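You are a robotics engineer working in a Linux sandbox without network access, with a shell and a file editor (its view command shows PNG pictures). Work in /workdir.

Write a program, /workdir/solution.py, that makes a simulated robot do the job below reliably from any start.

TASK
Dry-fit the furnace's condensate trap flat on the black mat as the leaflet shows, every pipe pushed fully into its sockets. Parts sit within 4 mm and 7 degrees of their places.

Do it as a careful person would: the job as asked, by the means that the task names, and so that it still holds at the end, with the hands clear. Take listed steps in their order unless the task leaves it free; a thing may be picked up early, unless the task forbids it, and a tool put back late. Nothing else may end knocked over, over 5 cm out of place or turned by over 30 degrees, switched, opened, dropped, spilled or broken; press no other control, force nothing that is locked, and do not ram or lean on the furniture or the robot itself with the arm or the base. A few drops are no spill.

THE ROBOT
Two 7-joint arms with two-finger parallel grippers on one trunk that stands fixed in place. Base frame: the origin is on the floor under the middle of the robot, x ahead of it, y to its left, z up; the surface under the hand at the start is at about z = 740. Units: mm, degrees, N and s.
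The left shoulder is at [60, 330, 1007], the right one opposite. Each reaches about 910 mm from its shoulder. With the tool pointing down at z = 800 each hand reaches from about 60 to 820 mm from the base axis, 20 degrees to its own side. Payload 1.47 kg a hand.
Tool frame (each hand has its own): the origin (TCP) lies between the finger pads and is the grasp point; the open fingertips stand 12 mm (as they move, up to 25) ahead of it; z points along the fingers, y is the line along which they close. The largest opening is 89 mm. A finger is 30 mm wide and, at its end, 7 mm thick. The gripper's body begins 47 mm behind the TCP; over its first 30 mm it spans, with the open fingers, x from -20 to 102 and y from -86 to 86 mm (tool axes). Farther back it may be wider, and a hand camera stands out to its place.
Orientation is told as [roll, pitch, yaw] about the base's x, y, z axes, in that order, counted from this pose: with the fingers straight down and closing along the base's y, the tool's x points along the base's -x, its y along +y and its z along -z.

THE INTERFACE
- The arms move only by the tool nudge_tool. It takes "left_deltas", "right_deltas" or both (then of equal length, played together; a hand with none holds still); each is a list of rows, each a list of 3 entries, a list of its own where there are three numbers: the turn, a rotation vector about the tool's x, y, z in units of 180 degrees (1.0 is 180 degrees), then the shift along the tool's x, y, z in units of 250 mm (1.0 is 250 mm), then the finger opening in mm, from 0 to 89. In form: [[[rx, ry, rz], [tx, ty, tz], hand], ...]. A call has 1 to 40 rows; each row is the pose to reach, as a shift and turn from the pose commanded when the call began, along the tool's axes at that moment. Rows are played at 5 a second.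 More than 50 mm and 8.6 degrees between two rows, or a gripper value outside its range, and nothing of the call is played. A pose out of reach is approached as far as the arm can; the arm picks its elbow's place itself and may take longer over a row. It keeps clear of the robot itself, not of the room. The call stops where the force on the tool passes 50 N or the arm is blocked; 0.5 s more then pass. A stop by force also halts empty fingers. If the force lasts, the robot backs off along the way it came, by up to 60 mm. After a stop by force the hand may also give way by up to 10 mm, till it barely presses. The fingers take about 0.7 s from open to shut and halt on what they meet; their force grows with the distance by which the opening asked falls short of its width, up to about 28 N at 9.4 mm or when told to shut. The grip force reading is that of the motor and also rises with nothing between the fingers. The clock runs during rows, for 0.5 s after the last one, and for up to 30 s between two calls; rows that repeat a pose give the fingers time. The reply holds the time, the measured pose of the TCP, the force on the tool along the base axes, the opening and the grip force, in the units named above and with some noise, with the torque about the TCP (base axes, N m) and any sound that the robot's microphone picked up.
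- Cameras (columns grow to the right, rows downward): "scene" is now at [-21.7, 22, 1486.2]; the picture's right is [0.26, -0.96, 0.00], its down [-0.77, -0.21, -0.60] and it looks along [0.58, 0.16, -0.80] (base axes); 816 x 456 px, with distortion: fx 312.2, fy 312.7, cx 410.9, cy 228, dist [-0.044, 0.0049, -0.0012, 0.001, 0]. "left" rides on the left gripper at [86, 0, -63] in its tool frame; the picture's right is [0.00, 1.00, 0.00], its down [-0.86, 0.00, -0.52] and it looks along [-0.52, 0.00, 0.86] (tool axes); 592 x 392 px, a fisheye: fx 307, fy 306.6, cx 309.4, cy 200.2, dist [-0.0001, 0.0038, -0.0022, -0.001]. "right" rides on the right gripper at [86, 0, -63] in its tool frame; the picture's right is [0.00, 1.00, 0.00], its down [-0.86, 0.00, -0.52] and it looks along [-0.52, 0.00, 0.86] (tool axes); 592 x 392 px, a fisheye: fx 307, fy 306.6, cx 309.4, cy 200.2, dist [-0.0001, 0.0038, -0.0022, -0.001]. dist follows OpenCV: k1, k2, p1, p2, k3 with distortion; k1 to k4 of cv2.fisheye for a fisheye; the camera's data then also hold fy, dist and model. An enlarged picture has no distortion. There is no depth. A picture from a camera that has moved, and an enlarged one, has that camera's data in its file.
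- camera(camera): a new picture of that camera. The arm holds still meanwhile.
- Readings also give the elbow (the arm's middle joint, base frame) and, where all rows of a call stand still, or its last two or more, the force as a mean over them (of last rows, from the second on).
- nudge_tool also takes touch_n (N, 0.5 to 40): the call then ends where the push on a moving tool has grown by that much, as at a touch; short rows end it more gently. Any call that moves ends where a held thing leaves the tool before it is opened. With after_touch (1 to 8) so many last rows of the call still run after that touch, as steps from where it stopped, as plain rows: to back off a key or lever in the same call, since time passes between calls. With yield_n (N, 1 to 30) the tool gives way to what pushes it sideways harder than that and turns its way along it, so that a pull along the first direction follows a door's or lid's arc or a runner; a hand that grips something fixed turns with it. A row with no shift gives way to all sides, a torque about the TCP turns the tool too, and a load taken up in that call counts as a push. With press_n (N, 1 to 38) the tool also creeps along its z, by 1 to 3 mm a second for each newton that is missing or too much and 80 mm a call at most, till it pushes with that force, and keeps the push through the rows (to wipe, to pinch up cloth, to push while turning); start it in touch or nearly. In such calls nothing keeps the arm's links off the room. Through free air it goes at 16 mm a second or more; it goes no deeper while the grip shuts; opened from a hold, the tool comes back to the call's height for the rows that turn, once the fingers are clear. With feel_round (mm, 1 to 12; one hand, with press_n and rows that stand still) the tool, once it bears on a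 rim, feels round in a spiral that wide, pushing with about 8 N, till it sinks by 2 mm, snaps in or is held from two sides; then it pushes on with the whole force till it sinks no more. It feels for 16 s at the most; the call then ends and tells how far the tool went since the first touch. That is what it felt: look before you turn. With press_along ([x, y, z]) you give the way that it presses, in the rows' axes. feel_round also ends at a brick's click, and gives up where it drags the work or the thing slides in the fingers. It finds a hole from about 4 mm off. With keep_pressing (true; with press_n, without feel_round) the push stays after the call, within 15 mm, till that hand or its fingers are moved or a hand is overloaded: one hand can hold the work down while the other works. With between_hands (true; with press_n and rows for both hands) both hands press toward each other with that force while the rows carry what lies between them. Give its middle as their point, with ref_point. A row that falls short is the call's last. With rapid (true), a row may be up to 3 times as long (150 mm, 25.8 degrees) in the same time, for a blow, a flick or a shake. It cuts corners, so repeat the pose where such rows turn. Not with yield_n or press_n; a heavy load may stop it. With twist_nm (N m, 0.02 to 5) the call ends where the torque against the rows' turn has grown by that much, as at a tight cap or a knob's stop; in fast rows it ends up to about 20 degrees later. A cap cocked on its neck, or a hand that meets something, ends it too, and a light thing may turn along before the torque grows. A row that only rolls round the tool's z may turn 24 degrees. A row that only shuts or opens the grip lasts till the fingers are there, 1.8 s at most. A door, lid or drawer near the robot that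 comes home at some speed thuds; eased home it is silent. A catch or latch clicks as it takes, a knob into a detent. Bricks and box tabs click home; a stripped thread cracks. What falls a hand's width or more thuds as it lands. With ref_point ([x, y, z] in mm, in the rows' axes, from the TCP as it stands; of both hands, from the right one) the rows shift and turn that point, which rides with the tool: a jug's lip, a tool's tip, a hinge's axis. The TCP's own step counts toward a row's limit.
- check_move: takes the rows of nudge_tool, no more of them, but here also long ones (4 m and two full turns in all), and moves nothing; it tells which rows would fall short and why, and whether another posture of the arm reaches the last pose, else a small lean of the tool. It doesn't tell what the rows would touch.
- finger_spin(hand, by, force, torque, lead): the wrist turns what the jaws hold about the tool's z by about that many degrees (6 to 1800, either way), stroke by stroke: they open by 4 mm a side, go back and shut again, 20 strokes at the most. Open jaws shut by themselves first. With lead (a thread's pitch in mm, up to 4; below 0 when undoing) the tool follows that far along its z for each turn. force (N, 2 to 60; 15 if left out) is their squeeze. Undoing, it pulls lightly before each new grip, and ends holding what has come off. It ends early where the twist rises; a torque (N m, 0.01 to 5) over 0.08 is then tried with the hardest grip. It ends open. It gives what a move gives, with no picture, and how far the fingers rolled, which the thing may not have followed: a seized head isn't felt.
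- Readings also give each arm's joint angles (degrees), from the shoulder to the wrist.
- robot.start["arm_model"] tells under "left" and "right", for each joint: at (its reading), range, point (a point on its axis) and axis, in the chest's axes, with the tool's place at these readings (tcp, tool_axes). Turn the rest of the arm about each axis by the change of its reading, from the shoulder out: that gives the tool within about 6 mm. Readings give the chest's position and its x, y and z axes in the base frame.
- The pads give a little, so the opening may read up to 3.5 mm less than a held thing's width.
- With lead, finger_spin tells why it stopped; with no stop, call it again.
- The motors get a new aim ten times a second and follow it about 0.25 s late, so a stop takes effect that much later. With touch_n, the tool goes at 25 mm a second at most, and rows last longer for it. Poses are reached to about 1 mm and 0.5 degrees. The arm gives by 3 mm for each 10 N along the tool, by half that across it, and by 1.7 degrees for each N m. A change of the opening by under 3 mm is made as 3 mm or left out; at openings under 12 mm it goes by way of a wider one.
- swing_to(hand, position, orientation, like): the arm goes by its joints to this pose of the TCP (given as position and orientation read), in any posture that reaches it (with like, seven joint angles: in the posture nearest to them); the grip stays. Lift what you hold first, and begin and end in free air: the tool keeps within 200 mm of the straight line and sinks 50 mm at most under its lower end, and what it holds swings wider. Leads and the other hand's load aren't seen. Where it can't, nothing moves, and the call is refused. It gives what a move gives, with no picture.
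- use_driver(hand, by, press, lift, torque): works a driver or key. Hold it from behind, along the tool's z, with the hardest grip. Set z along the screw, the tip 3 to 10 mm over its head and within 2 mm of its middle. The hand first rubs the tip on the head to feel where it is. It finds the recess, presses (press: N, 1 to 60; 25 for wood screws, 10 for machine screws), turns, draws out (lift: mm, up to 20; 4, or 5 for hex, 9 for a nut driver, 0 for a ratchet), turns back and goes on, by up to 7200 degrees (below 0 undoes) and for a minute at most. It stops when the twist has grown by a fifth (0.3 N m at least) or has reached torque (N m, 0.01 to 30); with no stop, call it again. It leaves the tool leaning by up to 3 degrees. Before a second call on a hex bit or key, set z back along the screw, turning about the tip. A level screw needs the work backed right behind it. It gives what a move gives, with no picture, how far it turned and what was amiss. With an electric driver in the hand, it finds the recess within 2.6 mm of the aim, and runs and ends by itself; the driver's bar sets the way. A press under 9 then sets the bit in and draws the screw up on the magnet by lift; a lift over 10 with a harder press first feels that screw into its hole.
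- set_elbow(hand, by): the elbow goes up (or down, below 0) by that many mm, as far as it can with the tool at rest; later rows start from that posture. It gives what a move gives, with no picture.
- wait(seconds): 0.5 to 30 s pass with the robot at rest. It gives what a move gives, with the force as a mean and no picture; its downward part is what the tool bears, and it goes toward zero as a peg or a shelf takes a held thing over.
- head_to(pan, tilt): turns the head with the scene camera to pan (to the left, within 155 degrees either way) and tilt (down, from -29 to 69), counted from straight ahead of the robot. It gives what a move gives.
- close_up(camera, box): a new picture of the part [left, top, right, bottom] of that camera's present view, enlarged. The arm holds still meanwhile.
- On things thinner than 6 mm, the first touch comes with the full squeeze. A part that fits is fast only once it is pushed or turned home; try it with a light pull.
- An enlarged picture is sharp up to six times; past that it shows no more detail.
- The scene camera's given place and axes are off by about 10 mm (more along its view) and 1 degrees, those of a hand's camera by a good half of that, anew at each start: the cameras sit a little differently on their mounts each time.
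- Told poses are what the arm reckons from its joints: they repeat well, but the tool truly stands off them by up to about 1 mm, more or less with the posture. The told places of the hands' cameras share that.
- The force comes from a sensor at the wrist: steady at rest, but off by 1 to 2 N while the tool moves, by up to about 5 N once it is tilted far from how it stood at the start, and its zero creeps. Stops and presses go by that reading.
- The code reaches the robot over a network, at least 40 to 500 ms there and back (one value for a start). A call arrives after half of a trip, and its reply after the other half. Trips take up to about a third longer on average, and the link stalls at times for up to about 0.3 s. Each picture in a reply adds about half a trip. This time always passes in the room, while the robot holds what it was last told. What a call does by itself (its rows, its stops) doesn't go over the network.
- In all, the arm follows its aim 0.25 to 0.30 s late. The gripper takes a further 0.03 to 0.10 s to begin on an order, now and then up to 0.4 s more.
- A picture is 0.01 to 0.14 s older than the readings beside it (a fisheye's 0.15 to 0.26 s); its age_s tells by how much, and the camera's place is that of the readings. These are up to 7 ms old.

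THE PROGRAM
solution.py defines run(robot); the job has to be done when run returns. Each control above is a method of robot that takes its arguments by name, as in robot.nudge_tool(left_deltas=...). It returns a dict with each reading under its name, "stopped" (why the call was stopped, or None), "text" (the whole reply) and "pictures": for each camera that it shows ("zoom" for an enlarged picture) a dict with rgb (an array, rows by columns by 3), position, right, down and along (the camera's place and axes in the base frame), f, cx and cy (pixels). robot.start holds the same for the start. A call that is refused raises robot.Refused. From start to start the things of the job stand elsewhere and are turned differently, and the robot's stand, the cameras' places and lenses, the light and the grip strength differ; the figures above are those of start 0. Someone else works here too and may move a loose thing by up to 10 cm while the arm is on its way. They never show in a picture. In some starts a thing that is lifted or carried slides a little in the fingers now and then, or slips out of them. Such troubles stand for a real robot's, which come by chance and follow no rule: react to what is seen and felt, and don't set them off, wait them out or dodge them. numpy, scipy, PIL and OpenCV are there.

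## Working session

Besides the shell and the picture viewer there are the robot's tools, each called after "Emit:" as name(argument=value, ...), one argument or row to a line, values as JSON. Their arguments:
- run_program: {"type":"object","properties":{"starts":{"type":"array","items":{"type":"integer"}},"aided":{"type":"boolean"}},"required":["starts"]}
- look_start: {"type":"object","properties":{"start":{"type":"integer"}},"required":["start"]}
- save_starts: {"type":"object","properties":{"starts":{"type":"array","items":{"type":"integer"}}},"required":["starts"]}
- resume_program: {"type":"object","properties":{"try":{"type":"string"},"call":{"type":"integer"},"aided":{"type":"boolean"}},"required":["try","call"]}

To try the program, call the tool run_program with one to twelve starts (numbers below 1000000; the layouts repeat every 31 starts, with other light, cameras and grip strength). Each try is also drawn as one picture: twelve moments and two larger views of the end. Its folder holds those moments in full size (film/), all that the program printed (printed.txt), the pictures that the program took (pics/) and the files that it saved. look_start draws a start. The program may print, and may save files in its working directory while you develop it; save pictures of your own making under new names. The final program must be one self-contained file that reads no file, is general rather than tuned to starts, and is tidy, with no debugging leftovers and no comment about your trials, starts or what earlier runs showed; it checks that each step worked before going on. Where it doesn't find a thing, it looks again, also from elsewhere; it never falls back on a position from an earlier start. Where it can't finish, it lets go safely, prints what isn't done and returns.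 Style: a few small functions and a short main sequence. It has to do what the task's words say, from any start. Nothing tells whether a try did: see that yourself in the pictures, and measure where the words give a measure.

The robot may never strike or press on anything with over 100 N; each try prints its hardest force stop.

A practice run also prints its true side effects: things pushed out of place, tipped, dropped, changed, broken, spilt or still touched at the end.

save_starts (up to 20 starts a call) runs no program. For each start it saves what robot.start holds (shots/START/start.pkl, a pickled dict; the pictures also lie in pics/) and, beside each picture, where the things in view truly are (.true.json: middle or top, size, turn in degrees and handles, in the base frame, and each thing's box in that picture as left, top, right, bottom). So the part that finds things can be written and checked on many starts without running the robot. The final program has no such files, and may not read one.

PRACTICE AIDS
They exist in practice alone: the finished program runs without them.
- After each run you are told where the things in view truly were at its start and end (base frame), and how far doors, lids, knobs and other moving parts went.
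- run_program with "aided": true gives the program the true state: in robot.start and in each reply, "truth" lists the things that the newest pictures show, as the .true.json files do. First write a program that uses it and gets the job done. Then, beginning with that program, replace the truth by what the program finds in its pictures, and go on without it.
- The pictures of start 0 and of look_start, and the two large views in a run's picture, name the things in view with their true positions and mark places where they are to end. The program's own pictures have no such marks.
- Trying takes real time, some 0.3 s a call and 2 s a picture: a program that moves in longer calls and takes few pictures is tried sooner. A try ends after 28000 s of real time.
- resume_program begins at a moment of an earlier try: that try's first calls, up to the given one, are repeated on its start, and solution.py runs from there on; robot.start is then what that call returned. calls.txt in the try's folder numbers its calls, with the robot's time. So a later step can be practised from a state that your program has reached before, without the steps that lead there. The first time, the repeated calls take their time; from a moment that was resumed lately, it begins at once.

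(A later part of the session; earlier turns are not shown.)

```bash
cd /workdir && cat p_arm.py p_plan.py
```

```text
# ---------------------------------------------------------------- the hands
# A hand's pose is an array (x, y, z, heading, lean). The heading points to the camera's side,
# and a positive lean tips the gripper's body that way.

DOWN = np.diag([-1.0, 1.0, -1.0])
CAMERA = np.array([86.0, 0.0, -63.0])
FINGER_HALF_WIDTH, FINGER_THICKNESS = 15.0, 13.0
REST_POSTURE = [-10, -28, -5, 138, -2, 70, -14]
BODY = np.array([(x, y * side, z) for side in (1, -1) for x, y, z in (
    (-15, 30, 25), (15, 30, 25), (-20, 86, -47), (20, 86, -47), (110, 25, -47), (115, 25, -90),
    (-57, 40, -93), (-45, 45, -250), (45, 45, -250))], float)


class Trouble(Exception):
    """A step did not go as planned."""


def tool_axes(pose):
    return turn("z", pose[3] - 180) @ DOWN @ turn("y", -pose[4])


def tool_points(pose, points):
    return pose[:3] + points @ tool_axes(pose).T


def wrist(pose):
    return tool_points(pose, np.array([0, 0, -247.0]))


def raised(pose, height):
    return pose + (0, 0, height, 0, 0)


def shifted(pose, offset):
    return pose + np.r_[offset, 0, 0, 0]


def low_pose(spot, height, heading, lean, opening, gap=2.0):
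    """The pose with the fingertips just over the mat and the fingers' middle through a point."""
    tip = np.interp(opening, [26, 33, 45, 53, 60, 70, 89], [25.5, 25, 23.8, 22.6, 21.4, 19.2, 12.5])
    tilt = np.radians(lean)
    z = MAT_Z + gap + tip * np.cos(tilt) + FINGER_HALF_WIDTH * abs(np.sin(tilt))
    return np.r_[spot + unit(heading) * (z - height) * np.tan(tilt), z, heading, lean]


def camera_pose(eye, heading, lean):
    pose = np.r_[eye, heading, lean].astype(float)
    pose[:3] -= tool_axes(pose) @ CAMERA
    return pose


class Hand:
    def __init__(self, robot, readings, name):
        self.robot, self.readings, self.name = robot, readings, name
        self.side = 1 if name == "left" else -1
        self.shoulder = np.array([60.0, 330.0 * self.side, 1007.0])
        self.rest = np.array([380.0, 420.0 * self.side, 1000.0, 0.0, 0.0])
        self.opening = 89.0
        self.mounting = np.zeros(6)
        self.source = None  # where it last took hold of a part

    def read(self, name):
        return np.array(self.readings[f"{self.name}_{name}"], float)

    def axes(self):
        return turn("xyz", self.read("orientation")) @ DOWN

    def pose(self):
        axes = self.axes()
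        return np.r_[self.read("position"), bearing(axes[:, 1]) + 90, bearing(-axes[2, ::-2])]

    def twist(self, pose):
        """The wrist's turn from pointing the camera away from the shoulder."""
        return wrap(pose[3] - bearing(pose[:2] - self.shoulder[:2]))

    def slack(self, pose):
        """How much farther the arm could stretch."""
        arm = wrist(pose) - self.shoulder
        return 648 - np.hypot(np.linalg.norm(arm[:2]) - 76, arm[2])

    def between(self, start, goal, step=45):
        """Poses on the straight way, with the wrist turning the way that does not wind it up."""
        change = goal - start
        swing = bearing(goal[:2] - self.shoulder[:2]) - bearing(start[:2] - self.shoulder[:2])
        change[3] = self.twist(goal) - self.twist(start) + swing
        count = int(max(np.linalg.norm(change[:3]) / step, np.hypot(*change[3:]) / 7.5)) + 1
        return [start + change * k / count for k in range(1, count + 1)]

    def play(self, rows, **options):
        rows = [[list(map(float, spin)), list(map(float, shift)), float(self.opening)] for spin, shift in rows]
        self.readings.update(self.robot.nudge_tool(**{f"{self.name}_deltas": rows}, **options))
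        if self.readings["stopped"] and "touch_n" not in options:
            raise Trouble(f"the {self.name} hand was stopped: {self.readings['stopped']}")

    def move(self, *goals, opening=None, step=45, settle=0, **options):
        self.opening = self.opening if opening is None else opening
        path = [self.pose()]
        for goal in goals:
            path += self.between(path[-1], goal, step)
        path = path[1:] + path[-1:] * settle
        for first in range(0, len(path), 40):
            position, axes = self.read("position"), self.axes()
            self.play([(Rotation.from_matrix(axes.T @ tool_axes(pose)).as_rotvec() / np.pi,
                        (pose[:3] - position) @ axes / 250) for pose in path[first:first + 40]], **options)
            if self.readings["stopped"]:
                break
        if "touch_n" not in options and np.linalg.norm(self.read("position") - goals[-1][:3]) > 12:
            raise Trouble(f"the {self.name} hand did not reach its goal")

    def trim(self, goal):
        """Take out what is left between the hand and its goal, half at a time."""
        for _ in range(4):
            error = self.pose() - goal
            error[3] = wrap(error[3])
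            if np.linalg.norm(error[:3]) < 0.65 and abs(error[3]) < 0.4:
                return
            self.move(goal + error / 2, settle=2)

    def shift(self, offset, settle=2):
        """Move on from the commanded pose, so that a push that is already there is kept."""
        count = int(np.linalg.norm(offset) / 5) + 1
        steps = [min(k / count, 1) for k in range(1, count + 1 + settle)]
        self.play([(np.zeros(3), share * offset @ self.axes() / 250) for share in steps])

    def set_opening(self, opening):
        self.opening = opening
        self.shift(np.zeros(3), settle=1)

    def holds(self, width):
        return abs(self.read("opening") - width + 1) < 4.5 and self.read("gripper_force") > 8

    def unwind(self):
        """Swing to the rest pose, in a posture that leaves every joint room to turn."""
        if np.abs(self.read("joint angles") - REST_POSTURE).max() > 25:
            with suppress(self.robot.Refused):
                self.readings.update(self.robot.swing_to(
                    hand=self.name, position=self.rest[:3].tolist(), orientation=[0, 0, -180], like=REST_POSTURE))

    def picture(self):
        return View(self.robot.camera(camera=self.name)["pictures"][self.name], self.mounting)


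# ---------------------------------------------------------------- the leaflet's steps
# In the trap's frame: where each part sits, the number of the step whose part takes it, the way it
# is pushed, and the spot at the far end of that straight run where the other hand backs it.

Step = namedtuple("Step", "kind place host push backstop")
STEPS = [
    Step("grey tee", (0, 0, 90), None, 0, (36, 0)),
    Step("long pipe", (-82, 0, 0), 0, 0, (36, 0)),
    Step("elbow", (-164, 0, -90), 1, 0, (36, 0)),
    Step("short pipe", (-164, -47, 90), 2, 90, (-164, 13.2)),
    Step("elbow", (-164, -94, 0), 3, 90, (-164, 13.2)),
    Step("medium pipe", (-102, -94, 0), 4, 180, (-177.2, -94)),
    Step("white tee", (-40, -94, -90), 5, 180, (-177.2, -94)),
    Step("short pipe", (-40, -141, -90), 6, 90, (-40, -77.4)),
    Step("medium pipe", (22, -94, 0), 6, 180, (-177.2, -94)),
    Step("short pipe", (0, 47, 90), 0, -90, (0, -16.6)),
    Step("short pipe", (47, 0, 0), 0, 180, (-177.2, 0)),
    Step("adapter", (0, 70, 90), 9, -90, (0, -16.6)),
    Step("cap", (70, 0, 0), 10, 180, (-177.2, 0)),
    Step("barb", (-40, -164, -90), 7, 90, (-40, -77.4)),
]
RUN_ENDS = [STEPS[number] for number in (4, 8, 11, 12, 13)]
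TRAP_MIDDLE = (-50, -48)
STAGING_GAP = SOCKET_DEPTH + 11
PLAY = 0.042  # the slope at which a pipe hangs in its socket, unless its end rests on the mat
PINCH_AT = 22.0  # how far behind its free end a pipe is gripped to tip it level


def seated(trap, step, gap=0.0):
    """The step's part in the trap, or drawn out of its seat by gap."""
    back = np.r_[gap * unit(step.push), 0]
    return Part(step.kind, compose(trap, step.place - back), fitted=gap < SOCKET_DEPTH)


def frame_of(part, step):
    """The pose that the trap would have if this part of a step sat exactly in its place."""
    return compose(part.pose, invert(np.array(step.place, float)))


def host_of(step):
    return None if step.host is None else STEPS[step.host]


def is_pipe(step):
    return step.kind.endswith("pipe")


def line_of(part, step):
    """The pose of a step's part, turned to face the way that it is pushed."""
    return part.pose + (0, 0, step.push - step.place[2])


def ends(step):
    """How far the step's part reaches behind and ahead of its origin, along the push."""
    along = np.vstack(seated(np.zeros(3), step).pieces())[:, :2] @ unit(step.push)
    return np.array([along.min(), along.max()]) - step.place[:2] @ unit(step.push)


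def on_line(trap, step, along):
    """The point that lies this far ahead of the step's seat."""
    return transform(line_of(seated(trap, step), step), (along, 0))


def offset(trap, step, part):
    """How far a part lies out of its seat, to the left of it, and turned from it."""
    along, aside, spin = compose(invert(line_of(seated(trap, step), step)), line_of(part, step))
    return np.array([-along, aside, wrap(spin)])


# ---------------------------------------------------------------- planning

LIFT = 45.0


class Table:
    """A map of the mat, and of the leaflet and whatever else stands behind it."""
    ORIGIN, SHAPE, CELL = np.array([220.0, -800.0]), (340, 640), 2.5

    def __init__(self, views):
        xy = grid(self.ORIGIN, self.SHAPE, self.CELL)
        dark, seen = np.zeros((2, *self.SHAPE))
        for view in views:
            light, shown = view.sample(view.light, xy, MAT_Z), view.shows(xy, MAT_Z)
            dark += shown & (light < 1.5 * np.percentile(light[shown & (view.slant(xy) < 35)], 35))
            seen += shown
        beside_robot = np.abs(np.abs(xy[0, :, 1]) - 290) < 160
        share = dark[:, beside_robot].sum(axis=1) / (seen[:, beside_robot].sum(axis=1) + 1)
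        self.near_edge = xy[np.argmax(gaussian_filter1d(share, 2, order=1)[:120]), 0, 0]
        mat = cv2.morphologyEx(np.uint8(2 * dark >= seen), cv2.MORPH_CLOSE, np.ones((21, 21)))
        mat = cv2.morphologyEx(np.pad(mat, 1), cv2.MORPH_OPEN, np.ones((81, 81)))[1:-1, 1:-1] > 0
        mat &= xy[..., 0] >= self.near_edge
        wall = ~mat & (xy[..., 0] > self.near_edge + 200)
        self.from_edge = distance_transform_edt(mat) * self.CELL
        self.from_wall = (distance_transform_edt(~wall) - distance_transform_edt(wall)) * self.CELL

    def read(self, image, points):
        return map_coordinates(image, ((points[:, :2] - self.ORIGIN) / self.CELL).T, order=1, mode="nearest")

    def on_mat(self, part):
        """How far the part lies inside the mat's rim."""
        return self.read(self.from_edge, np.vstack(part.pieces())).min()

    def headroom(self, pose):
        """How far a hand stays from the leaflet, which leans back."""
        points = tool_points(pose, BODY)
        return (self.read(self.from_wall, points) + 0.4 * (points[:, 2] - MAT_Z)).min()

    def room(self, parts):
        """A function that tells how far each of some points lies from these parts."""
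        taken = footprint([piece for part in parts for piece in part.pieces()], self.ORIGIN, self.SHAPE, self.CELL)
        distances = cv2.distanceTransform(1 - taken, cv2.DIST_L2, 5) * self.CELL
        return lambda points: self.read(distances, points)

    def strain(self, hand, pose):
        """A cost that grows as a pose nears the arm's limits or the leaflet, and is infinite beyond."""
        margins = np.array([hand.slack(pose) - 8, 2 * (160 - abs(hand.twist(pose))), 2 * (self.headroom(pose) - 6)])
        return np.inf if margins.min() < 0 else np.sum(np.maximum(40 - margins, 0) ** 2) / 40


def finger_points(pose, opening):
    """The outline of the fingers up to the height of the parts."""
    return tool_points(pose, np.array([(x, side * (opening / 2 + y), z) for side in (1, -1) for z in (24, -8)
                                       for x in (-15, 0, 15) for y in (0, FINGER_THICKNESS)]))


def grip_pose(part, grip, flip, lean):
    x, y, closing, width = grip
    return low_pose(transform(part.pose, (x, y)), part.height(), part.pose[2] + closing + flip, lean, width)


def pick_and_place(part, goal, grip, flip, lean):
    """The hand's poses that take a part and lay it level, with the part equally deep in the fingers."""
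    states = (part, lean), (Part(part.kind, goal), lean + part.pitch * np.sign(flip))
    poses = [grip_pose(state, grip, flip, lean) for state, lean in states]
    depths = [(pose[2] - state.height()) / unit(lean)[0] for pose, (state, lean) in zip(poses, states)]
    return [np.r_[tool_points(pose, np.array([0, 0, depth - max(depths)])), pose[3:]]
            for pose, depth in zip(poses, depths)]


Carry = namedtuple("Carry", "cost hand width pick place")


def carries(table, hands, part, goal, room):
    """The ways to take a part and lay it down at a pose, best first."""
    kind, ways = KINDS[part.kind], []
    grips = kind.grips[:1] if part.pitch else kind.grips
    for grip, flip, lean, twin in product(grips, (90, -90), (0, -10, 10, -19, 19, -28), range(0, 360, kind.twin)):
        pick, place = pick_and_place(part, goal + (0, 0, twin), grip, flip, lean)
        gaps = np.array([room(finger_points(pose, grip[3] + 12)).min() for pose in (pick, place)])
        if gaps.min() < 1 or not -31 < place[4] < 21:
            continue
        for hand in hands:
            strain = table.strain(hand, pick) + table.strain(hand, place) + 3 * np.maximum(8 - gaps, 0).sum()
            effort = abs(hand.twist(place) - hand.twist(pick)) / 20 - hand.slack(pick) / 30
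            ways.append(Carry(strain + effort + abs(lean) + 5 * grips.index(grip), hand, grip[3], pick, place))
    return sorted((way for way in ways if np.isfinite(way.cost)), key=lambda way: way.cost)


def detour(table, way, room):
    """A stop between pick and place that leads round the other parts rather than over them."""
    hand, middle = way.hand, raised((way.pick + way.place) / 2, LIFT)
    twist = (hand.twist(way.pick) + hand.twist(way.place)) / 2

    def cost(stop):
        legs = [np.linspace(end[:2], stop[:2], 30) for end in (way.pick, way.place)]
        lengths = [np.linalg.norm(leg[-1] - leg[0]) * (1 + 8 * np.mean(room(leg) < 30)) for leg in legs]
        return sum(lengths) + np.ptp(lengths) / 100 + table.strain(hand, stop)

    spots = grid(middle[:2] - 240, (17, 17), 30).reshape(-1, 2)
    spots = [middle[:2], *spots[table.read(table.from_edge, spots) > 70]]
    return min((np.r_[spot, middle[2], bearing(spot - hand.shoulder[:2]) + twist, middle[4]] for spot in spots),
               key=cost)


def free_poses(table, part, room, near):
    """Poses on the mat with room all round the part, the nearest first."""
    spots = grid(np.array([table.near_edge + 60, -520]), (12, 36), 30).reshape(-1, 2)
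    for spot in sorted(spots, key=lambda spot: np.linalg.norm(spot - near)):
        for spin in (0, 45, -45, 90, -90):
            laid = part.at(np.r_[spot, part.pose[2] + spin])
            if table.on_mat(laid) > 40 and room(np.vstack([*laid.pieces(), laid.pose])).min() > 30:
                yield laid.pose


def reach_toward(pose, way):
    """How far the gripper's body stands out from the TCP along a way on the mat."""
    return ((tool_points(pose, BODY)[:, :2] - pose[:2]) @ way).max()


def from_arm(hand, pose, point):
    """How far a point lies from the line of an arm, seen from above."""
    line = np.linspace(hand.shoulder, wrist(pose), 60)
    return np.linalg.norm((line - point)[:, :2], axis=1).min()


class Joint(namedtuple("Joint", "step pusher holder flip lean hold_flip hold_lean")):
    """Which hand does what at a step, and how it stands."""

    def heading(self, trap):
        return trap[2] + self.step.push + self.flip

    def grip(self, part):
        """The pusher's pose across the part's axis."""
        line, kind = line_of(part, self.step), KINDS[part.kind]
        return low_pose(transform(line, (kind.handle, 0)), part.height(), line[2] + self.flip, self.lean,
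                        2 * kind.radius)

    def backing(self, trap, clearance=0.0):
        """The holder's pose with the sides of its fingers at the backstop."""
        push = trap[2] + self.step.push
        behind = FINGER_HALF_WIDTH / np.cos(np.radians(self.hold_lean)) + clearance
        return low_pose(transform(trap, self.step.backstop) + behind * unit(push), AXIS_Z,
                        push + self.hold_flip, self.hold_lean, 0)

    def pinch(self, pipe, level=False):
        """The pusher's grip behind the free end of the host pipe: as it sags, or with the pipe tipped level."""
        host = host_of(self.step)
        line, (rear, front) = line_of(pipe, host), ends(host)
        pose = low_pose(transform(line, (rear + PINCH_AT, 0)), AXIS_Z, line[2] + self.flip, 0, 2 * PIPE_R)
        slope = level * min(PLAY, (FITTING_R - PIPE_R) / (front - rear))
        return pose + (0, 0, slope * (front - rear - PINCH_AT), 0, np.degrees(slope) * unit(self.flip)[0])


def plan_joint(table, hands, trap, step):
    """The roles and postures that keep the hands farthest from each other and from their limits."""
    way = unit(trap[2] + step.push)

    def cost(joint):
        grip, hold = joint.grip(seated(trap, step)), joint.backing(trap)
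        apart = (hold[:2] - grip[:2]) @ way - reach_toward(grip, way) - reach_toward(hold, -way)
        if apart < 12 or (grip[1] - hold[1]) * joint.pusher.side < -60:
            return np.inf
        poses = [joint.grip(seated(trap, step, STAGING_GAP))]
        if host_of(step) and not is_pipe(step):
            poses.append(joint.pinch(seated(trap, host_of(step))))
        strain = sum(table.strain(joint.pusher, pose) for pose in poses) + table.strain(joint.holder, hold)
        passing = min(from_arm(joint.pusher, grip, wrist(hold)), from_arm(joint.holder, hold, wrist(grip)))
        crowding = 1.5 * max(45 - apart, 0) + 3 * max(110 - passing, 0)
        return strain + crowding + abs(joint.lean) + 2 * abs(joint.hold_lean)

    postures = list(product((180, 0), (0, 8, -8, 16), (0, 180), (0, 9, -9)))
    best = min((Joint(step, *pair, *posture) for pair in (hands, hands[::-1]) for posture in postures), key=cost)
    if np.isinf(cost(best)):
        raise Trouble("the hands cannot both get at the joint")
    return best
```

```bash
cd /workdir && sed -n 1,330p p_job.py
```

```text
# ---------------------------------------------------------------- moving about and looking

CLEAR_Z = 812.0
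CLOSE_UP, OVERVIEW = 180.0, 340.0
SURVEY = [((580, 430, 1120), 90, -20), ((580, 230, 1120), 90, -20), ((560, 280, 1080), 0, -15),
          ((580, 370, 1080), -90, -12), ((580, 90, 1120), -90, -20)]


class Cell:
    """The robot's hands, and what is known of the table, the loose parts and the trap."""

    def __init__(self, robot):
        readings = dict(robot.start)
        self.hands = [Hand(robot, readings, name) for name in ("left", "right")]
        self.table = None
        self.trap = None
        self.loose = []
        self.laid = {}  # the part of each step, once it lies in its seat or in front of it
        self.todo = list(STEPS)
        self.threaded = None  # the step whose fitting has just had its pipe drawn into it

    def home(self):
        """Where the trap is built: as near as leaves room for the first elbow at the mat's edge."""
        return np.array([max(self.table.near_edge + 220, 520), 45, 0])

    def partner(self, hand):
        return self.hands[hand is self.hands[0]]

    def others(self, part):
        return [other for other in [*self.laid.values(), *self.loose] if other is not part]

    def note(self, views):
        """Bring the list of loose parts up to date with these pictures."""
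        laid = list(self.laid.values())
        kept = disjoint([part for part in self.loose if not any(view.holds(part, 30) for view in views)], laid)
        seen = [part for view in views for part in detect(view, laid) if self.table.on_mat(part) > 4]
        self.loose = kept + disjoint(seen, laid + kept)

    def unknown(self, views):
        """The spots on the mat where these pictures show something that is not a known part."""
        spots = [spot for view in views for spot in strays(view, self.others(None))]
        return [spot for spot in spots if self.table.read(self.table.from_edge, spot[None]) > 15]

    def forget(self, step):
        """Take a step, and those that build on it, as not done."""
        self.laid.pop(step, None)
        self.todo = [other for other in STEPS if other == step or other in self.todo]
        for other in STEPS:
            if host_of(other) == step:
                self.forget(other)


def rise(hand):
    if hand.pose()[2] < CLEAR_Z - 6:
        hand.move(raised(hand.pose(), CLEAR_Z - hand.pose()[2]), step=25)


def travel(cell, hand, goal, **options):
    """Go to a pose above the parts, round the leaflet if it is in the way."""
    rise(hand)
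    start = hand.pose()
    for limit in (np.inf, *range(800, 399, -50)):
        route = [start, *(np.r_[min(pose[0], limit), pose[1:]] for pose in (start, goal)), goal]
        if all(cell.table.headroom(pose) > 4 for pose in hand.between(*route[1:3], 20)[:-1]):
            break
    stops = [pose for before, pose in zip(route, route[1:]) if not np.array_equal(before, pose)]
    hand.move(*stops or [goal], **options)


def beside(cell, hand, pose):
    """A pose to this hand's side of another, where it can turn without touching the other hand."""
    poses = [pose + (back, 120 * hand.side, 30, 0, 0) for back in (0, -40)]
    return min(poses, key=lambda pose: cell.table.strain(hand, pose))


def withdraw(cell, hand):
    rise(hand)
    if np.linalg.norm(hand.read("position") - cell.partner(hand).read("position")) < 340:
        hand.move(beside(cell, hand, hand.pose()))


def park(cell, hand):
    if np.linalg.norm(hand.read("position") - hand.rest[:3]) > 20:
        withdraw(cell, hand)
        travel(cell, hand, hand.rest)
        hand.unwind()


def lower(hand, pose):
    """Come down on a pose from above, slowly enough to stop at anything in the way."""
    hand.move(pose, touch_n=12)
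    if hand.read("position")[2] - pose[2] > 3:
        raise Trouble(f"the {hand.name} hand met something on its way down")
    hand.trim(pose)


def look(cell, hand, spot, heading, height=CLOSE_UP, aside=25.0, swings=range(-165, 181, 15)):
    """A picture of a spot, from the camera's heading or the nearest to it that the arm can manage."""
    def option(swing, lean, pull):
        eye = spot + aside * unit(heading + swing) + pull * unit(bearing(hand.shoulder[:2] - spot))
        pose = camera_pose(np.r_[eye, AXIS_Z + height], heading + swing, lean)
        return abs(swing) / 3 + abs(lean + 15) + 1.5 * pull + cell.table.strain(hand, pose), pose

    cost, pose = min((option(*choice) for choice in product(swings, (-15, -5, -25), (0, 35, 70))),
                     key=lambda way: way[0])
    if np.isinf(cost):
        raise Trouble(f"the {hand.name} hand cannot get a view")
    park(cell, cell.partner(hand))
    travel(cell, hand, pose, settle=5, opening=89)
    return hand.picture()


def overview(hand):
    views = []
    for (x, y, z), heading, lean in SURVEY:
        hand.move(camera_pose((x, y * hand.side, z), heading * hand.side, lean), settle=5, opening=89)
        views.append(hand.picture())
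    hand.move(hand.rest)
    hand.unwind()
    return views


def survey(cell):
    """Map the table and the parts, and find how each hand's camera sits."""
    for hand in cell.hands:
        hand.unwind()
        hand.move(hand.rest)
    views = {hand: overview(hand) for hand in cell.hands}
    for hand in cell.hands:
        hand.mounting = calibrate(views[hand])
    every = [view for own in views.values() for view in own]
    cell.table = Table(every)
    cell.note(every)
    for hand in cell.hands:
        mark = min(cell.loose, key=lambda part: np.linalg.norm(part.pose[:2] - (500, 250 * hand.side)))
        views[hand] += [look(cell, hand, mark.pose[:2], heading) for heading in (90, 0, -90)]
        hand.mounting = calibrate(views[hand])


def brush(cell, hand, spot, heading):
    """Draw the fingertips over a spot, just above the parts that lie flat, to topple one that does not."""
    strokes = [[low_pose(spot + reach * unit(heading), AXIS_Z, heading + side, 0, 0, gap=2 * FITTING_R + 2)
                for reach in (-50, 30)] for side in (90, -90)]
    cost, (start, end) = min(((sum(cell.table.strain(hand, pose) for pose in stroke), stroke) for stroke in strokes),
                             key=lambda way: way[0])
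    if np.isfinite(cost):
        travel(cell, hand, raised(start, LIFT), opening=0)
        lower(hand, start)
        hand.move(end, step=4, touch_n=12)


def uncover(cell, spot):
    """Look closely at something that was not recognised, and brush over it till it is."""
    hand = cell.hands[int(spot[1] < 0)]
    for heading in (0, 110, -110, 55, -55, None):
        view = look(cell, hand, spot, 0)
        cell.note([view])
        spots = [other for other in cell.unknown([view]) if np.linalg.norm(other - spot) < 90]
        if not spots or heading is None:
            return
        spot = spots[0]
        brush(cell, hand, spot, heading)


def search(cell):
    """Look over the whole mat again, and closer if a part is missing."""
    for hand in cell.hands:
        park(cell, hand)
    views = [view for hand in cell.hands for view in overview(hand)]
    cell.note(views)
    for spot in cell.unknown(views)[:3]:
        if len(cell.loose) + len(cell.laid) < len(STEPS):
            uncover(cell, spot)


def examine(cell, hand, part, heading):
    """The part as it lies now, seen from close by."""
    for height in (CLOSE_UP, OVERVIEW, CLOSE_UP, OVERVIEW, CLOSE_UP):
        cell.note([look(cell, hand, part.pose[:2], heading, height)])
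        same = [(np.linalg.norm(other.pose[:2] - part.pose[:2]), other) for other in cell.loose if other.kind == part.kind]
        distance, nearest = min(same, key=lambda entry: entry[0], default=(np.inf, None))
        if distance < 40 and height == CLOSE_UP:
            return orient_cap(cell, hand, nearest) if part.kind == "cap" else nearest
        if height == OVERVIEW:
            if distance > 250:
                break
            part = nearest
    raise Trouble(f"the {part.kind} is not where it was")


def orient_cap(cell, hand, cap):
    """The cap's outline is much the same either way round, so look into one of its ends."""
    view = look(cell, hand, cap.pose[:2], cap.pose[2], 160, aside=125, swings=(0, 180, 20, -20, 160, 200))
    seen = refine(view, cap, cell.others(cap))
    mouth_faces_camera = (view.eye[:2] - cap.pose[:2]) @ unit(cap.pose[2]) < 0
    if faces_open_end(view, seen) != mouth_faces_camera:
        cap.pose[2] += 180
    return cap


# ---------------------------------------------------------------- fetching

def confirm(cell, hand, part, pose):
    """A last look, from just above the grip, that a part still lies where it was seen."""
    travel(cell, hand, raised(pose, LIFT), opening=89, settle=5)
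    seen = refine(hand.picture(), part, cell.others(part))
    if seen.support < 0.5 or np.linalg.norm(seen.pose[:2] - part.pose[:2]) > 5:
        raise Trouble(f"the {part.kind} has moved")


def take(cell, hand, pose, width):
    travel(cell, hand, raised(pose, LIFT), opening=min(width + 12, 89))
    lower(hand, pose)
    hand.source = pose
    hand.set_opening(width - 12)
    if not hand.holds(width):
        raise Trouble(f"the {hand.name} hand did not get a grip")


def release(hand):
    hand.set_opening(min(hand.read("opening") + 13, 89))


def carry(cell, part, goal, way):
    hand = way.hand
    park(cell, cell.partner(hand))
    stops = detour(cell.table, way, cell.table.room(cell.others(part))), raised(way.place, LIFT)
    confirm(cell, hand, part, way.pick)
    take(cell, hand, way.pick, way.width)
    hand.move(raised(way.pick, LIFT), step=20)
    for stop in stops:
        travel(cell, hand, stop, step=35)
    lower(hand, raised(way.place, 0.5))
    if not hand.holds(way.width):
        raise Trouble(f"the {part.kind} slipped out")
    part.pose, part.pitch = goal.copy(), 0
    release(hand)
    hand.move(raised(way.place, LIFT), step=25)


def route(cell, part, goals):
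    """The next pose to lay the part at, and how: at a goal if possible, else on the way to one."""
    table, room = cell.table, cell.table.room(cell.others(part))
    for goal in goals:
        for way in carries(table, cell.hands, part, goal, room)[:1]:
            return goal, way, True
    for goal in goals[:1]:
        for stop in islice(free_poses(table, part, room, (part.pose[:2] + 2 * goal[:2]) / 3), 300):
            if carries(table, cell.hands, part.at(stop), goal, room):
                for way in carries(table, cell.hands, part, stop, room)[:1]:
                    return stop, way, False
    raise Trouble(f"no way to move the {part.kind}")


def bring(cell, part, goals):
    """Lay the part at one of these poses."""
    for _ in range(3):
        _, way, _ = route(cell, part, goals)
        part = examine(cell, way.hand, part, way.pick[3])
        pose, way, arrived = route(cell, part, goals)
        carry(cell, part, pose, way)
        if arrived:
            return part
    raise Trouble(f"the {part.kind} did not get to its place")


def lane(trap, step):
    """Points that cover the space which a step needs for its part and the fingers."""
    rear = ends(step)[0] - STAGING_GAP - 30
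    front = np.subtract(step.backstop, step.place[:2]) @ unit(step.push) + 55
    points = grid(np.array([rear, -55]), (int((front - rear) / 5), 23), 5).reshape(-1, 2)
    return transform(line_of(seated(trap, step), step), points)


def in_the_way(cell, step):
    points = lane(cell.trap, step)
    return [part for part in cell.loose if cell.table.room([part])(points).min() < 2]


def set_aside(cell, part):
    """Lay a part where none of the steps needs the space."""
    lanes = np.vstack([lane(cell.trap, step) for step in STEPS])
    room = cell.table.room(cell.others(part))
    poses = (pose for pose in free_poses(cell.table, part, room, part.pose[:2])
             if np.linalg.norm(lanes - pose[:2], axis=1).min() > 75)
    bring(cell, part, list(islice(poses, 20)))


def stage(cell, step, gap):
    """Clear the step's lane and lay its part there, this far in front of its seat."""
    goal = seated(cell.trap, step, gap).pose
    if all(part.kind != step.kind for part in cell.loose):
        search(cell)
    for _ in range(8):
        blocking = in_the_way(cell, step)
        stock = [part for part in cell.loose if part.kind == step.kind]
        if not stock:
            raise Trouble(f"the {step.kind} is not to be seen")
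        part = min(stock, key=lambda part: (part.support < 0.8, part not in blocking,
                                            np.linalg.norm(part.pose[:2] - goal[:2])))
        blocking = [other for other in blocking if other is not part]
        if not blocking:
            return bring(cell, part, [goal])
        set_aside(cell, blocking[0])
    raise Trouble(f"no room for the {step.kind}")


# ---------------------------------------------------------------- measuring the trap

def trap_motion(cell, view):
    """How the joined parts have moved as a whole: a little, or else to anywhere in the picture."""
    joined, staged = ([part for part in cell.laid.values() if part.fitted == state] for state in (True, False))
    near = fit(view, joined, staged, wide=True)
    if near.support > 0.3:
        return near.motion
    shape = [transform(invert(cell.trap), piece) for part in joined for piece in part.pieces()]
    for pose in matches(top_view(view), shape, np.arange(0, 360, 6)) if len(joined) > 1 else ():
        rough = compose(pose, invert(cell.trap))
        far = fit(view, [part.at(compose(rough, part.pose)) for part in joined], wide=True)
        if far.support > 0.7:
            return compose(far.motion, rough)
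    return np.zeros(3)


def built_on(cell, step):
    return any(host_of(other) == step for other in cell.laid)


def enclosed(cell, step):
    """Whether the step's part is a pipe that has a fitting at its other end too."""
```

```bash
cd /workdir && sed -n 330,600p p_job.py; cat p_dev.py; cat tmp/x2.py
```

```text
    """Whether the step's part is a pipe that has a fitting at its other end too."""
    return is_pipe(step) and built_on(cell, step)


def anchor_of(step):
    """The fitting from which the step's pipe, or the pipe that takes its fitting, sets out."""
    host = host_of(step) or step
    return host_of(host) if is_pipe(host) else host


def anchored(cell, step):
    """The trap's frame, shifted to where the step's anchor was seen."""
    anchor = anchor_of(step)
    return cell.trap + (cell.laid[anchor].pose - seated(cell.trap, anchor).pose) * (1, 1, 0)


def locate(cell, view, step, reach):
    """A step's part in a picture: where it last lay, or up to so far out along the line of its socket."""
    trap, others = anchored(cell, step), [part for other, part in cell.laid.items() if other != step]
    gaps = [0] if enclosed(cell, step) else range(0, reach + 1, 7)
    part = max(refine(view, cell.laid[step], others, wide=not is_pipe(step)),
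               *(refine(view, seated(trap, step, gap), others) for gap in gaps), key=lambda part: part.merit)
    if enclosed(cell, step):
        part.pose[:2] += offset(trap, step, part)[0] * unit(trap[2] + step.push)
    part.fitted = offset(trap, step, part)[0] < SOCKET_DEPTH - 4
    return part


def best_frame(cell, steps):
    """The pose of the trap that suits the parts of these steps best."""
    def misfit(trap):
        return np.ravel([offset(trap, step, cell.laid[step]) * (1, 1, 0.5) for step in steps])

    return least_squares(misfit, cell.trap, loss="soft_l1").x


def measure(cell, view, current=None):
    """Find the trap as a whole, then each of its parts that is in view."""
    motion = trap_motion(cell, view)
    cell.trap = compose(motion, cell.trap)
    cell.laid = {step: cell.laid[step].at(compose(motion, cell.laid[step].pose)) for step in STEPS if step in cell.laid}
    for step, last in list(cell.laid.items()):
        if view.slant(last.pose[:2]) < 38 and view.shows(last.pose[:2]):
            part = locate(cell, view, step, 42 if step == current else 14)
            if part.support > 0.5 and (np.abs(offset(cell.trap, step, part)) < (48, 25, 15)).all():
                cell.laid[step] = part
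            elif view.holds(last, 38) and not built_on(cell, step):
                cell.forget(step)
                raise Trouble(f"the {step.kind} was not where it had been")
    settled = [step for step, part in cell.laid.items() if part.fitted and step != current and not enclosed(cell, step)]
    cell.trap = best_frame(cell, settled or STEPS[:1])
    cell.note([view])


def inspect_trap(cell, hand, heading, current=None):
    measure(cell, look(cell, hand, transform(cell.trap, TRAP_MIDDLE), heading, OVERVIEW), current)


def inspect_joint(cell, joint):
    """Look with the pusher's camera; how far the step's part is out of its seat, aside and turned."""
    step = joint.step
    rear = ends(step)[0] - STAGING_GAP
    front = np.linalg.norm(np.subtract(step.place, anchor_of(step).place)[:2]) + 25
    middle, height = on_line(cell.trap, step, (rear + front) / 2), max(CLOSE_UP, 1.15 * (front - rear))
    measure(cell, look(cell, joint.pusher, middle, joint.heading(cell.trap), height), step)
    return offset(anchored(cell, step), step, cell.laid[step])


def faults(cell):
    """Look at the whole trap; for the tee and for each run's last part, how much setting it right would gain."""
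    inspect_trap(cell, cell.hands[0], 0)
    steps = [step for step in STEPS if not enclosed(cell, step)]
    by_tee = frame_of(cell.laid[STEPS[0]], STEPS[0])
    gains = {STEPS[0]: max(np.hypot(*offset(by_tee, step, cell.laid[step])[:2]) for step in steps) - 1}
    for end in RUN_ENDS:
        line = invert(line_of(seated(cell.trap, end), end))
        shifts = [transform(line, [cell.laid[step].pose[:2], seated(cell.trap, step).pose[:2]]) for step in steps]
        along = [seen[0] - place[0] for seen, place in shifts if abs(place[1]) < 1]
        _, aside, spin = offset(cell.trap, end, cell.laid[end])
        gains[end] = max(np.ptp(along), *np.abs(along), abs(aside), abs(spin) / 2)
    return gains


# ---------------------------------------------------------------- joining

SQUEEZE_N = 2.5
DRAW = 10.0
BACK_OFF = 14.0


def glide(hand, goal):
    """Slide what the hand holds a short way, in which nothing should resist it."""
    start = hand.pose()
    hand.move(goal, step=1.5, settle=1)
    if np.linalg.norm(hand.read("position") - goal[:3]) > 3.5:
        hand.move(start, step=3)
        raise Trouble(f"what the {hand.name} hand holds has caught")


def set_down(cell, joint, part, goal, rise=0.0):
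    """Grip a fitting and shift it to a pose nearby, raised a little on the way."""
    hand = joint.pusher
    take(cell, hand, joint.grip(part), 2 * FITTING_R)
    hand.move(raised(joint.grip(part), rise))
    glide(hand, raised(joint.grip(goal), rise))
    hand.move(joint.grip(goal), settle=2)
    hand.trim(joint.grip(goal))
    release(hand)


def thread(cell, joint):
    """Start a fitting on its pipe: stand it at the sagging end, then lift the pipe and draw it in."""
    step, hand, host = joint.step, joint.pusher, host_of(joint.step)
    fitting, pipe = cell.laid[step], cell.laid[host]
    line = frame_of(pipe, host)
    confirm(cell, hand, fitting, joint.grip(fitting))
    cell.laid[step], cell.threaded = seated(line, step, SOCKET_DEPTH + 1), None
    set_down(cell, joint, fitting, cell.laid[step], rise=3)
    take(cell, hand, joint.pinch(pipe), 2 * PIPE_R)
    level = joint.pinch(pipe, level=True)
    hand.move(level, settle=2)
    hand.trim(level)
    glide(hand, shifted(level, -DRAW * unit(line[2] + step.push)))
    cell.threaded = step
    release(hand)


def back_up(cell, joint):
    """Set the holder's fingers behind the far end of the run; they stand apart at the tee's open socket."""
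    hand, clear = joint.holder, joint.backing(cell.trap, BACK_OFF)
    opening = 14 if joint.step.backstop == STEPS[1].backstop else 0
    travel(cell, hand, beside(cell, hand, raised(clear, LIFT)), opening=opening)
    hand.move(raised(clear, LIFT), settle=2)
    lower(hand, clear)
    hand.move(joint.backing(cell.trap, 2), step=3, settle=2)


def aim(cell, joint, trap, gap):
    """The pusher's pose that holds its part at the socket's height, this far in front of the seat."""
    part = cell.laid[joint.step]
    return raised(joint.grip(part.at(seated(trap, joint.step, gap).pose)), AXIS_Z - part.height())


def enter(cell, joint):
    """Bring a pipe's end into its socket."""
    step, host = joint.step, host_of(joint.step)
    mouth = on_line(cell.trap, step, ends(step)[1] - SOCKET_DEPTH)
    seen = transform(compose(frame_of(cell.laid[host], host), invert(cell.trap)), mouth)
    start, goal = (aim(cell, joint, cell.trap + np.r_[seen - mouth, 0], gap) for gap in (STAGING_GAP - 3, 10))
    joint.pusher.move(start, step=4, settle=2)
    joint.pusher.trim(start)
    glide(joint.pusher, goal)


def squeeze(joint, way):
    """Press the run together with the holder, till the pusher feels it."""
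    unloaded = joint.pusher.read("wrist_force")[:2]
    for _ in range(8):
        joint.holder.shift(np.r_[-2 * way, 0], settle=2)
        if (unloaded - joint.pusher.read("wrist_force")[:2]) @ way > SQUEEZE_N:
            return


def push_home(cell, joint):
    """Grip the step's part and slide it to the stop, while the other hand backs the trap."""
    step, pusher, holder, part = joint.step, joint.pusher, joint.holder, cell.laid[joint.step]
    if not part.fitted:
        confirm(cell, pusher, part, joint.grip(part))
    take(cell, pusher, joint.grip(part), 2 * KINDS[step.kind].radius)
    back_up(cell, joint)
    cell.threaded = None
    if is_pipe(step) and not part.fitted:
        enter(cell, joint)
    glide(pusher, aim(cell, joint, cell.trap, 0))
    pusher.trim(aim(cell, joint, cell.trap, 0))
    squeeze(joint, unit(cell.trap[2] + step.push))
    holder.move(joint.backing(cell.trap, BACK_OFF), step=3, settle=2)
    release(pusher)
    cell.laid[step] = seated(cell.trap, step)
    park(cell, holder)


def lay_first(cell, step):
    """Lay the grey tee where the trap is to be built."""
    cell.trap = cell.home()
    tee = examine(cell, cell.hands[0], stage(cell, step, 0), 90)
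    if (np.abs(offset(cell.trap, step, tee)) > (6, 8, 3)).any():
        raise Trouble("the grey tee did not stay where it was laid")
    cell.loose.remove(tee)
    cell.trap = frame_of(tee, step)
    cell.laid[step] = seated(cell.trap, step)


def join(cell, step):
    """Fit a step's part, if it is not in yet, and see that it sits."""
    joint = plan_joint(cell.table, cell.hands, cell.trap, step)
    if step not in cell.laid:
        if not is_pipe(step):
            join(cell, host_of(step))
        cell.laid[step] = stage(cell, step, STAGING_GAP)
        cell.loose.remove(cell.laid[step])
    for _ in range(8):
        gap, _, spin = inspect_joint(cell, joint)
        if gap < 2.2 and abs(spin) < 5:
            return
        if cell.laid[step].pitch:
            cell.forget(step)
            raise Trouble(f"the {step.kind} has tipped")
        if is_pipe(step) or gap < SOCKET_DEPTH - 2.5 + DRAW * (cell.threaded == step):
            push_home(cell, joint)
        else:
            thread(cell, joint)
        inspect_trap(cell, joint.pusher, joint.heading(cell.trap), step)
    raise Trouble(f"the {step.kind} does not go fully home")


def true_up(cell):
    """Set the tee straight, or push a run together again, for as long as that is worth it."""
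    for _ in range(10):
        step, gain = max(faults(cell).items(), key=lambda entry: entry[1])
        if gain < 2:
            return
        joint = plan_joint(cell.table, cell.hands, cell.trap, step if host_of(step) else STEPS[1])._replace(step=step)
        inspect_joint(cell, joint)
        if host_of(step):
            push_home(cell, joint)
        else:
            set_down(cell, joint, cell.laid[step], seated(cell.trap, step))
    if max(faults(cell).values()) > 4:
        raise Trouble("not every part sits true")


def let_go(cell):
    """Put back whatever is carried, open both hands and take them away."""
    for hand in cell.hands:
        if hand.read("gripper_force") > 8 and hand.read("opening") > 20 and hand.pose()[2] > hand.source[2] + 8:
            travel(cell, hand, raised(hand.source, LIFT), step=35)
            hand.move(hand.source, touch_n=6)
        if 0 < hand.opening < 89:
            release(hand)
    for hand in cell.hands:
        park(cell, hand)


def build(cell):
    """Do the steps that are left, in the leaflet's order."""
    while cell.todo:
        step = cell.todo[0]
        (join if host_of(step) else lay_first)(cell, step)
        cell.todo.remove(step)
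    true_up(cell)


def run(robot):
    cell = Cell(robot)
    for _ in range(15):
        try:
            if cell.table:
                let_go(cell)
                search(cell)
            else:
                survey(cell)
            build(cell)
            break
        except (Trouble, robot.Refused) as trouble:
            setback = str(trouble)
    else:
        print(f"Not done: {setback}. Still to fit: {', '.join(step.kind for step in cell.todo) or 'nothing'}.")
    with suppress(Trouble, robot.Refused):
        let_go(cell)


# ================= development shim (not part of the final program)
import builtins, pickle, traceback, time as _time
np.set_printoptions(precision=1,suppress=True,linewidth=200)
_log=open('log.txt','w');_calls=open('trace.txt','w');_S={'truth':{},'n':0,'t':0,'views':[],'last':None}
def log(*a): builtins.print(f"[{_S['n']} t{_S['t']:.0f}]",*a,file=_log);_log.flush()
def print(*a): log('PRINT',*a);builtins.print(*a)
def _tpart(t):
    n=t['name'];c=np.array(t['centre'][:2]);y=t['yaw']
    if 'tee' in n: p=Part(n.split()[0]+' tee',np.r_[c-9.7*unit(y),y])
    elif 'elbow' in n: p=Part('elbow',np.r_[c-9.7*(unit(y)+unit(y+90)),y])
    elif 'pipe' in n: p=Part(n.split()[0]+' pipe',np.r_[c,y+90])
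    elif 'cap' in n: p=Part('cap',np.r_[c,y+90])
    elif 'adapter' in n: p=Part('adapter',np.r_[c+10.5*unit(y),y+180])
    elif 'barb' in n: p=Part('barb',np.r_[c-12*unit(y),y])
    else: return None
    p.raw=t;return p
def _true(part):
    T=[p for p in map(_tpart,_S['last'] or []) if p and p.kind==part.kind]
    if not T: return '(no truth)'
    t=min(T,key=lambda t:np.linalg.norm(t.pose[:2]-part.pose[:2]));e=part.pose-t.pose;tw=KINDS[part.kind].twin;e[2]=(e[2]+tw/2)%tw-tw/2
    return f"err{e} z{t.raw['centre'][2]} tilt{t.raw['tilt']}"
class _Spy:
    def __init__(s,r): s.r=r;s.start=r.start;s.Refused=r.Refused
    def __getattr__(s,name):
        def call(**k):
            _S['n']+=1
            r=getattr(s.r,name)(**k)
            if 'time_s' in r: _S['t']=r['time_s']
            if r.get('truth') is not None and name in('camera','close_up'): _S['last']=r['truth']
            if name=='nudge_tool':
                h='left' if 'left_deltas' in k else 'right';o='right' if h=='left' else 'left'
                builtins.print(_S['n'],r['time_s'],h[0],len(k[h+'_deltas']),r[h+'_position'],r[h+'_orientation'],'F',r[h+'_wrist_force'],'M',r[h+'_moment'],'o',r[h+'_opening'],r[h+'_gripper_force'],'|',r[o+'_position'],r[o+'_orientation'],r[o+'_wrist_force'],'q',np.round(r[h+'_joint angles']).astype(int).tolist(),file=_calls)
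                ex=[l for l in r['text'].split('\n') if l and 'joints allow' not in l and not l.startswith(('time_s','left_','right_','chest','head','truth'))]
                if ex: log('  reply:',' / '.join(ex)[:260])
            else: builtins.print(_S['n'],name,file=_calls)
            _calls.flush();return r
        return call
def _wrap(name,after=None,before=None):
    f=globals()[name]
    def g(*a,**k):
        if before: before(*a,**k)
        try: r=f(*a,**k)
        except Trouble as t:
            if not getattr(t,'logged',0): log('TROUBLE in',name,t);t.logged=1
            raise
        if after: after(r,*a,**k)
        return r
    globals()[name]=g
def _errors(T,steps,trap):
    """true offsets (out, aside, spin) of the steps' parts from the best rigid fit, and the worst in the grey tee's frame"""
    got={}
    for st in steps:
        w=seated(trap,st);C=[p for p in T if p.kind==st.kind and np.linalg.norm(p.pose[:2]-w.pose[:2])<45]
        if C:
            t=min(C,key=lambda t:np.linalg.norm(t.pose[:2]-w.pose[:2]));tw=KINDS[st.kind].twin
            if st.kind in('barb','adapter'): t=_tpart({**t.raw,'yaw':w.pose[2]+180*(st.kind=='adapter')})
            if st.kind=='cap' and abs(wrap(t.pose[2]-w.pose[2]))>90: t=_tpart({**t.raw,'yaw':t.raw['yaw']+180})
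            t.pose[2]=w.pose[2]+(t.pose[2]-w.pose[2]+tw/2)%tw-tw/2;got[st]=t
    if not got: return 'no truth'
    near={st:t for st,t in got.items() if offset(trap,st,t)[0]<12} or got
    f=lambda tr:np.concatenate([offset(tr,st,t)*(1,1,0.3) for st,t in near.items()])
    best=least_squares(f,trap).x
    out=' '.join('%d:%.1f,%.1f,%.0f'%(STEPS.index(st),*offset(best,st,t))+('z%d'%t.raw['centre'][2] if 'pipe' in st.kind or t.raw['centre'][2]!=757 else '') for st,t in got.items())
    w=max(np.hypot(*offset(best,st,t)[:2]) for st,t in near.items())
    g=''
    if STEPS[0] in got:
        tg=compose(got[STEPS[0]].pose,invert(np.array(STEPS[0].place,float)));g=' G-frame %.1f'%max(np.hypot(*offset(tg,st,t)[:2]) for st,t in near.items())
    return f'worst {w:.1f}{g} frame err {trap-best} | {out}'
def _seen(v,cell,*a,**k):
    _S['views'].append(dict(n=_S['n'],picture=v.picture,mounting=a[0].mounting,truth=_S['last'],trap=cell.trap,laid=[(STEPS.index(s),p.pose,p.fitted) for s,p in cell.laid.items()],loose=[(p.kind,p.pose) for p in cell.loose]))
    _S['hand']=a[0]
def _measured(r,c,v,*a):
    h=_S['hand'];st=[s for s in STEPS if s in c.laid and v.slant(c.laid[s].pose[:2])<38 and v.shows(c.laid[s].pose[:2])]
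    log('  measure',h.name[0],'H%.0f'%(v.eye[2]-AXIS_Z),'trap',c.trap,'|',' '.join('%d:%.1f,%.1f,%.1f'%(STEPS.index(s),*offset(c.trap,s,c.laid[s]))+('(s%.2f)'%c.laid[s].support if c.laid[s].support<0.85 else '') for s in st))
    if _S['last']: log('     TRUE',_errors([p for p in map(_tpart,_S['last']) if p],[s for s in STEPS if s in c.laid],c.trap))
_wrap('look',_seen)
_wrap('survey',lambda r,c:log('survey edge',c.table.near_edge,len(c.loose),'parts',[h.mounting for h in c.hands]))
_wrap('examine',lambda p,c,h,*a:log(' examine',h.name[0],p.kind,p.pose,'pitch %d'%p.pitch if p.pitch else '','s%.2f'%p.support,_true(p)))
_wrap('carry',None,lambda c,p,g,w:log(' carry',w.hand.name[0],p.kind,'w',w.width,w.pick,'->',w.place))
_wrap('join',None,lambda c,s:log('STEP',STEPS.index(s),s.kind))
_wrap('lay_first',None,lambda c,s:log('STEP 0'))
_wrap('search',lambda r,c:log(' found',len(c.loose),'loose',len(c.laid),'laid'),lambda c,*a:log('SEARCH',a))
_wrap('plan_joint',lambda j,*a:log(' joint',j.pusher.name[0],j[3:]))
_wrap('measure',_measured)
_wrap('faults',lambda r,c:log('INSPECT',{STEPS.index(s):round(float(g),1) for s,g in r.items()}))
_wrap('brush',None,lambda c,h,*a:log(' BRUSH',h.name[0],*a))
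_wrap('uncover',None,lambda c,*a:log(' UNCOVER',*a))
for _n in('thread','push_home'): _wrap(_n,(lambda n:lambda r,c,j,*a:log(' ',n,'ok'))(_n))
def _sq(r,j,w): log('  squeezed: pusher %.1f holder %.1f N, holder at %s'%(-j.pusher.read('wrist_force')[:2]@w,j.holder.read('wrist_force')[:2]@w,'%.1f'%((j.holder.pose()-j.backing(_S['cell'].trap))[:2]@w)))
_wrap('squeeze',_sq)
def confirm(cell,hand,part,pose,_f=confirm):
    global refine
    r=refine
    def spy(v,p,o):
        s=r(v,p,o);log('  confirm',hand.name[0],p.kind,'lean %.0f slant %.0f'%(pose[4],v.slant(p.pose[:2])),'d',s.pose-p.pose,'s%.2f m%.0f'%(s.support,s.merit),'p%d'%s.pitch,_true(p));return s
    refine=spy
    try: _f(cell,hand,part,pose)
    finally: refine=r
_wrap('build');_wrap('let_go')
_wrap('survey',None,lambda c:_S.update(cell=c))
_run=run
def run(robot):
    try: _run(_Spy(robot))
    except Exception: log(traceback.format_exc());raise
    finally: pickle.dump(_S['views'],open('views.pkl','wb'));log('END')

def run(robot):
    robot=_Spy(robot);cell=Cell(robot);rng=np.random.default_rng(int(robot.start['left_position'][0]*10))
    orient=globals()['orient_cap'];globals()['orient_cap']=lambda c,h,cap:cap
    try:
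        survey(cell)
        for kind in ['barb','cap','cap','adapter','cap','barb','elbow','cap','white tee','cap','adapter','barb','cap','cap','barb','cap']:
            try:
                C=[p for p in cell.loose if p.kind==kind]
                if not C: log('MISSING',kind);continue
                part=C[0];room=cell.table.room(cell.others(part))
                near=np.array([cell.table.near_edge+rng.uniform(120,250),rng.uniform(-350,0)])
                goals=[g+(0,0,rng.uniform(-60,60)) for g in islice(free_poses(cell.table,part,room,near),200) if room(g[None])[0]>75 and cell.table.read(cell.table.from_edge,g[None])[0]>100][:20]
                _,way,_=route(cell,part,goals);part=examine(cell,way.hand,part,way.pick[3])
                goal,way,_=route(cell,part,goals);hand=way.hand
                if part.pitch:
                    carry(cell,part,goal,way);part=examine(cell,hand,part,way.place[3]);log('RIGHTED',part.pitch);goal,way,_=route(cell,part,goals);hand=way.hand
                park(cell,cell.partner(hand));confirm(cell,hand,part,way.pick);take(cell,hand,way.pick,way.width);hand.move(raised(way.pick,LIFT),step=20)
                d=unit(rng.uniform(0,360))*rng.uniform(8,30)
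                travel(cell,hand,shifted(raised(way.place,LIFT),-3*d),step=35)
                ax=hand.axes();rows=[[[0.,0.,0.],list(map(float,np.r_[d*k,0]@ax/250)),float(hand.opening if k<2 else way.width+2)] for k in range(1,6)]
                hand.opening=way.width+2;hand.readings.update(robot.nudge_tool(**{hand.name+'_deltas':rows}))
                part.pose=goal.copy();view=look(cell,hand,goal[:2],way.place[3],250);cell.note([view])
                T=[t for t in _S['last'] if kind.split()[0] in t['name'] and kind.split()[-1] in t['name']]
                t=min(T,key=lambda t:np.hypot(*(t['centre'][:2]-goal[:2])))
                log('DROP',kind,'w',way.width,'lean',way.place[4],'v %.0f at %.0f'%(5*np.hypot(*d),wrap(bearing(d)-goal[2])),'tilt',t['tilt'],'z',t['centre'][2],'off',t['centre'][:2]-goal[:2],[(p.kind,p.pitch,round(p.support,2)) for p in cell.loose if np.hypot(*(p.pose[:2]-t['centre'][:2]))<30])
            except Trouble as e:
                log('EXP trouble',e);let_go(cell);search(cell)
        for part in [p for p in cell.loose if p.pitch]:
            part=bring(cell,part,[part.pose]);log('RIGHTED',examine(cell,cell.hands[1],part,0).pitch)
        let_go(cell)
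    except Exception: log(traceback.format_exc())
    finally: pickle.dump(_S['views'],open('views.pkl','wb'));log('END')
```

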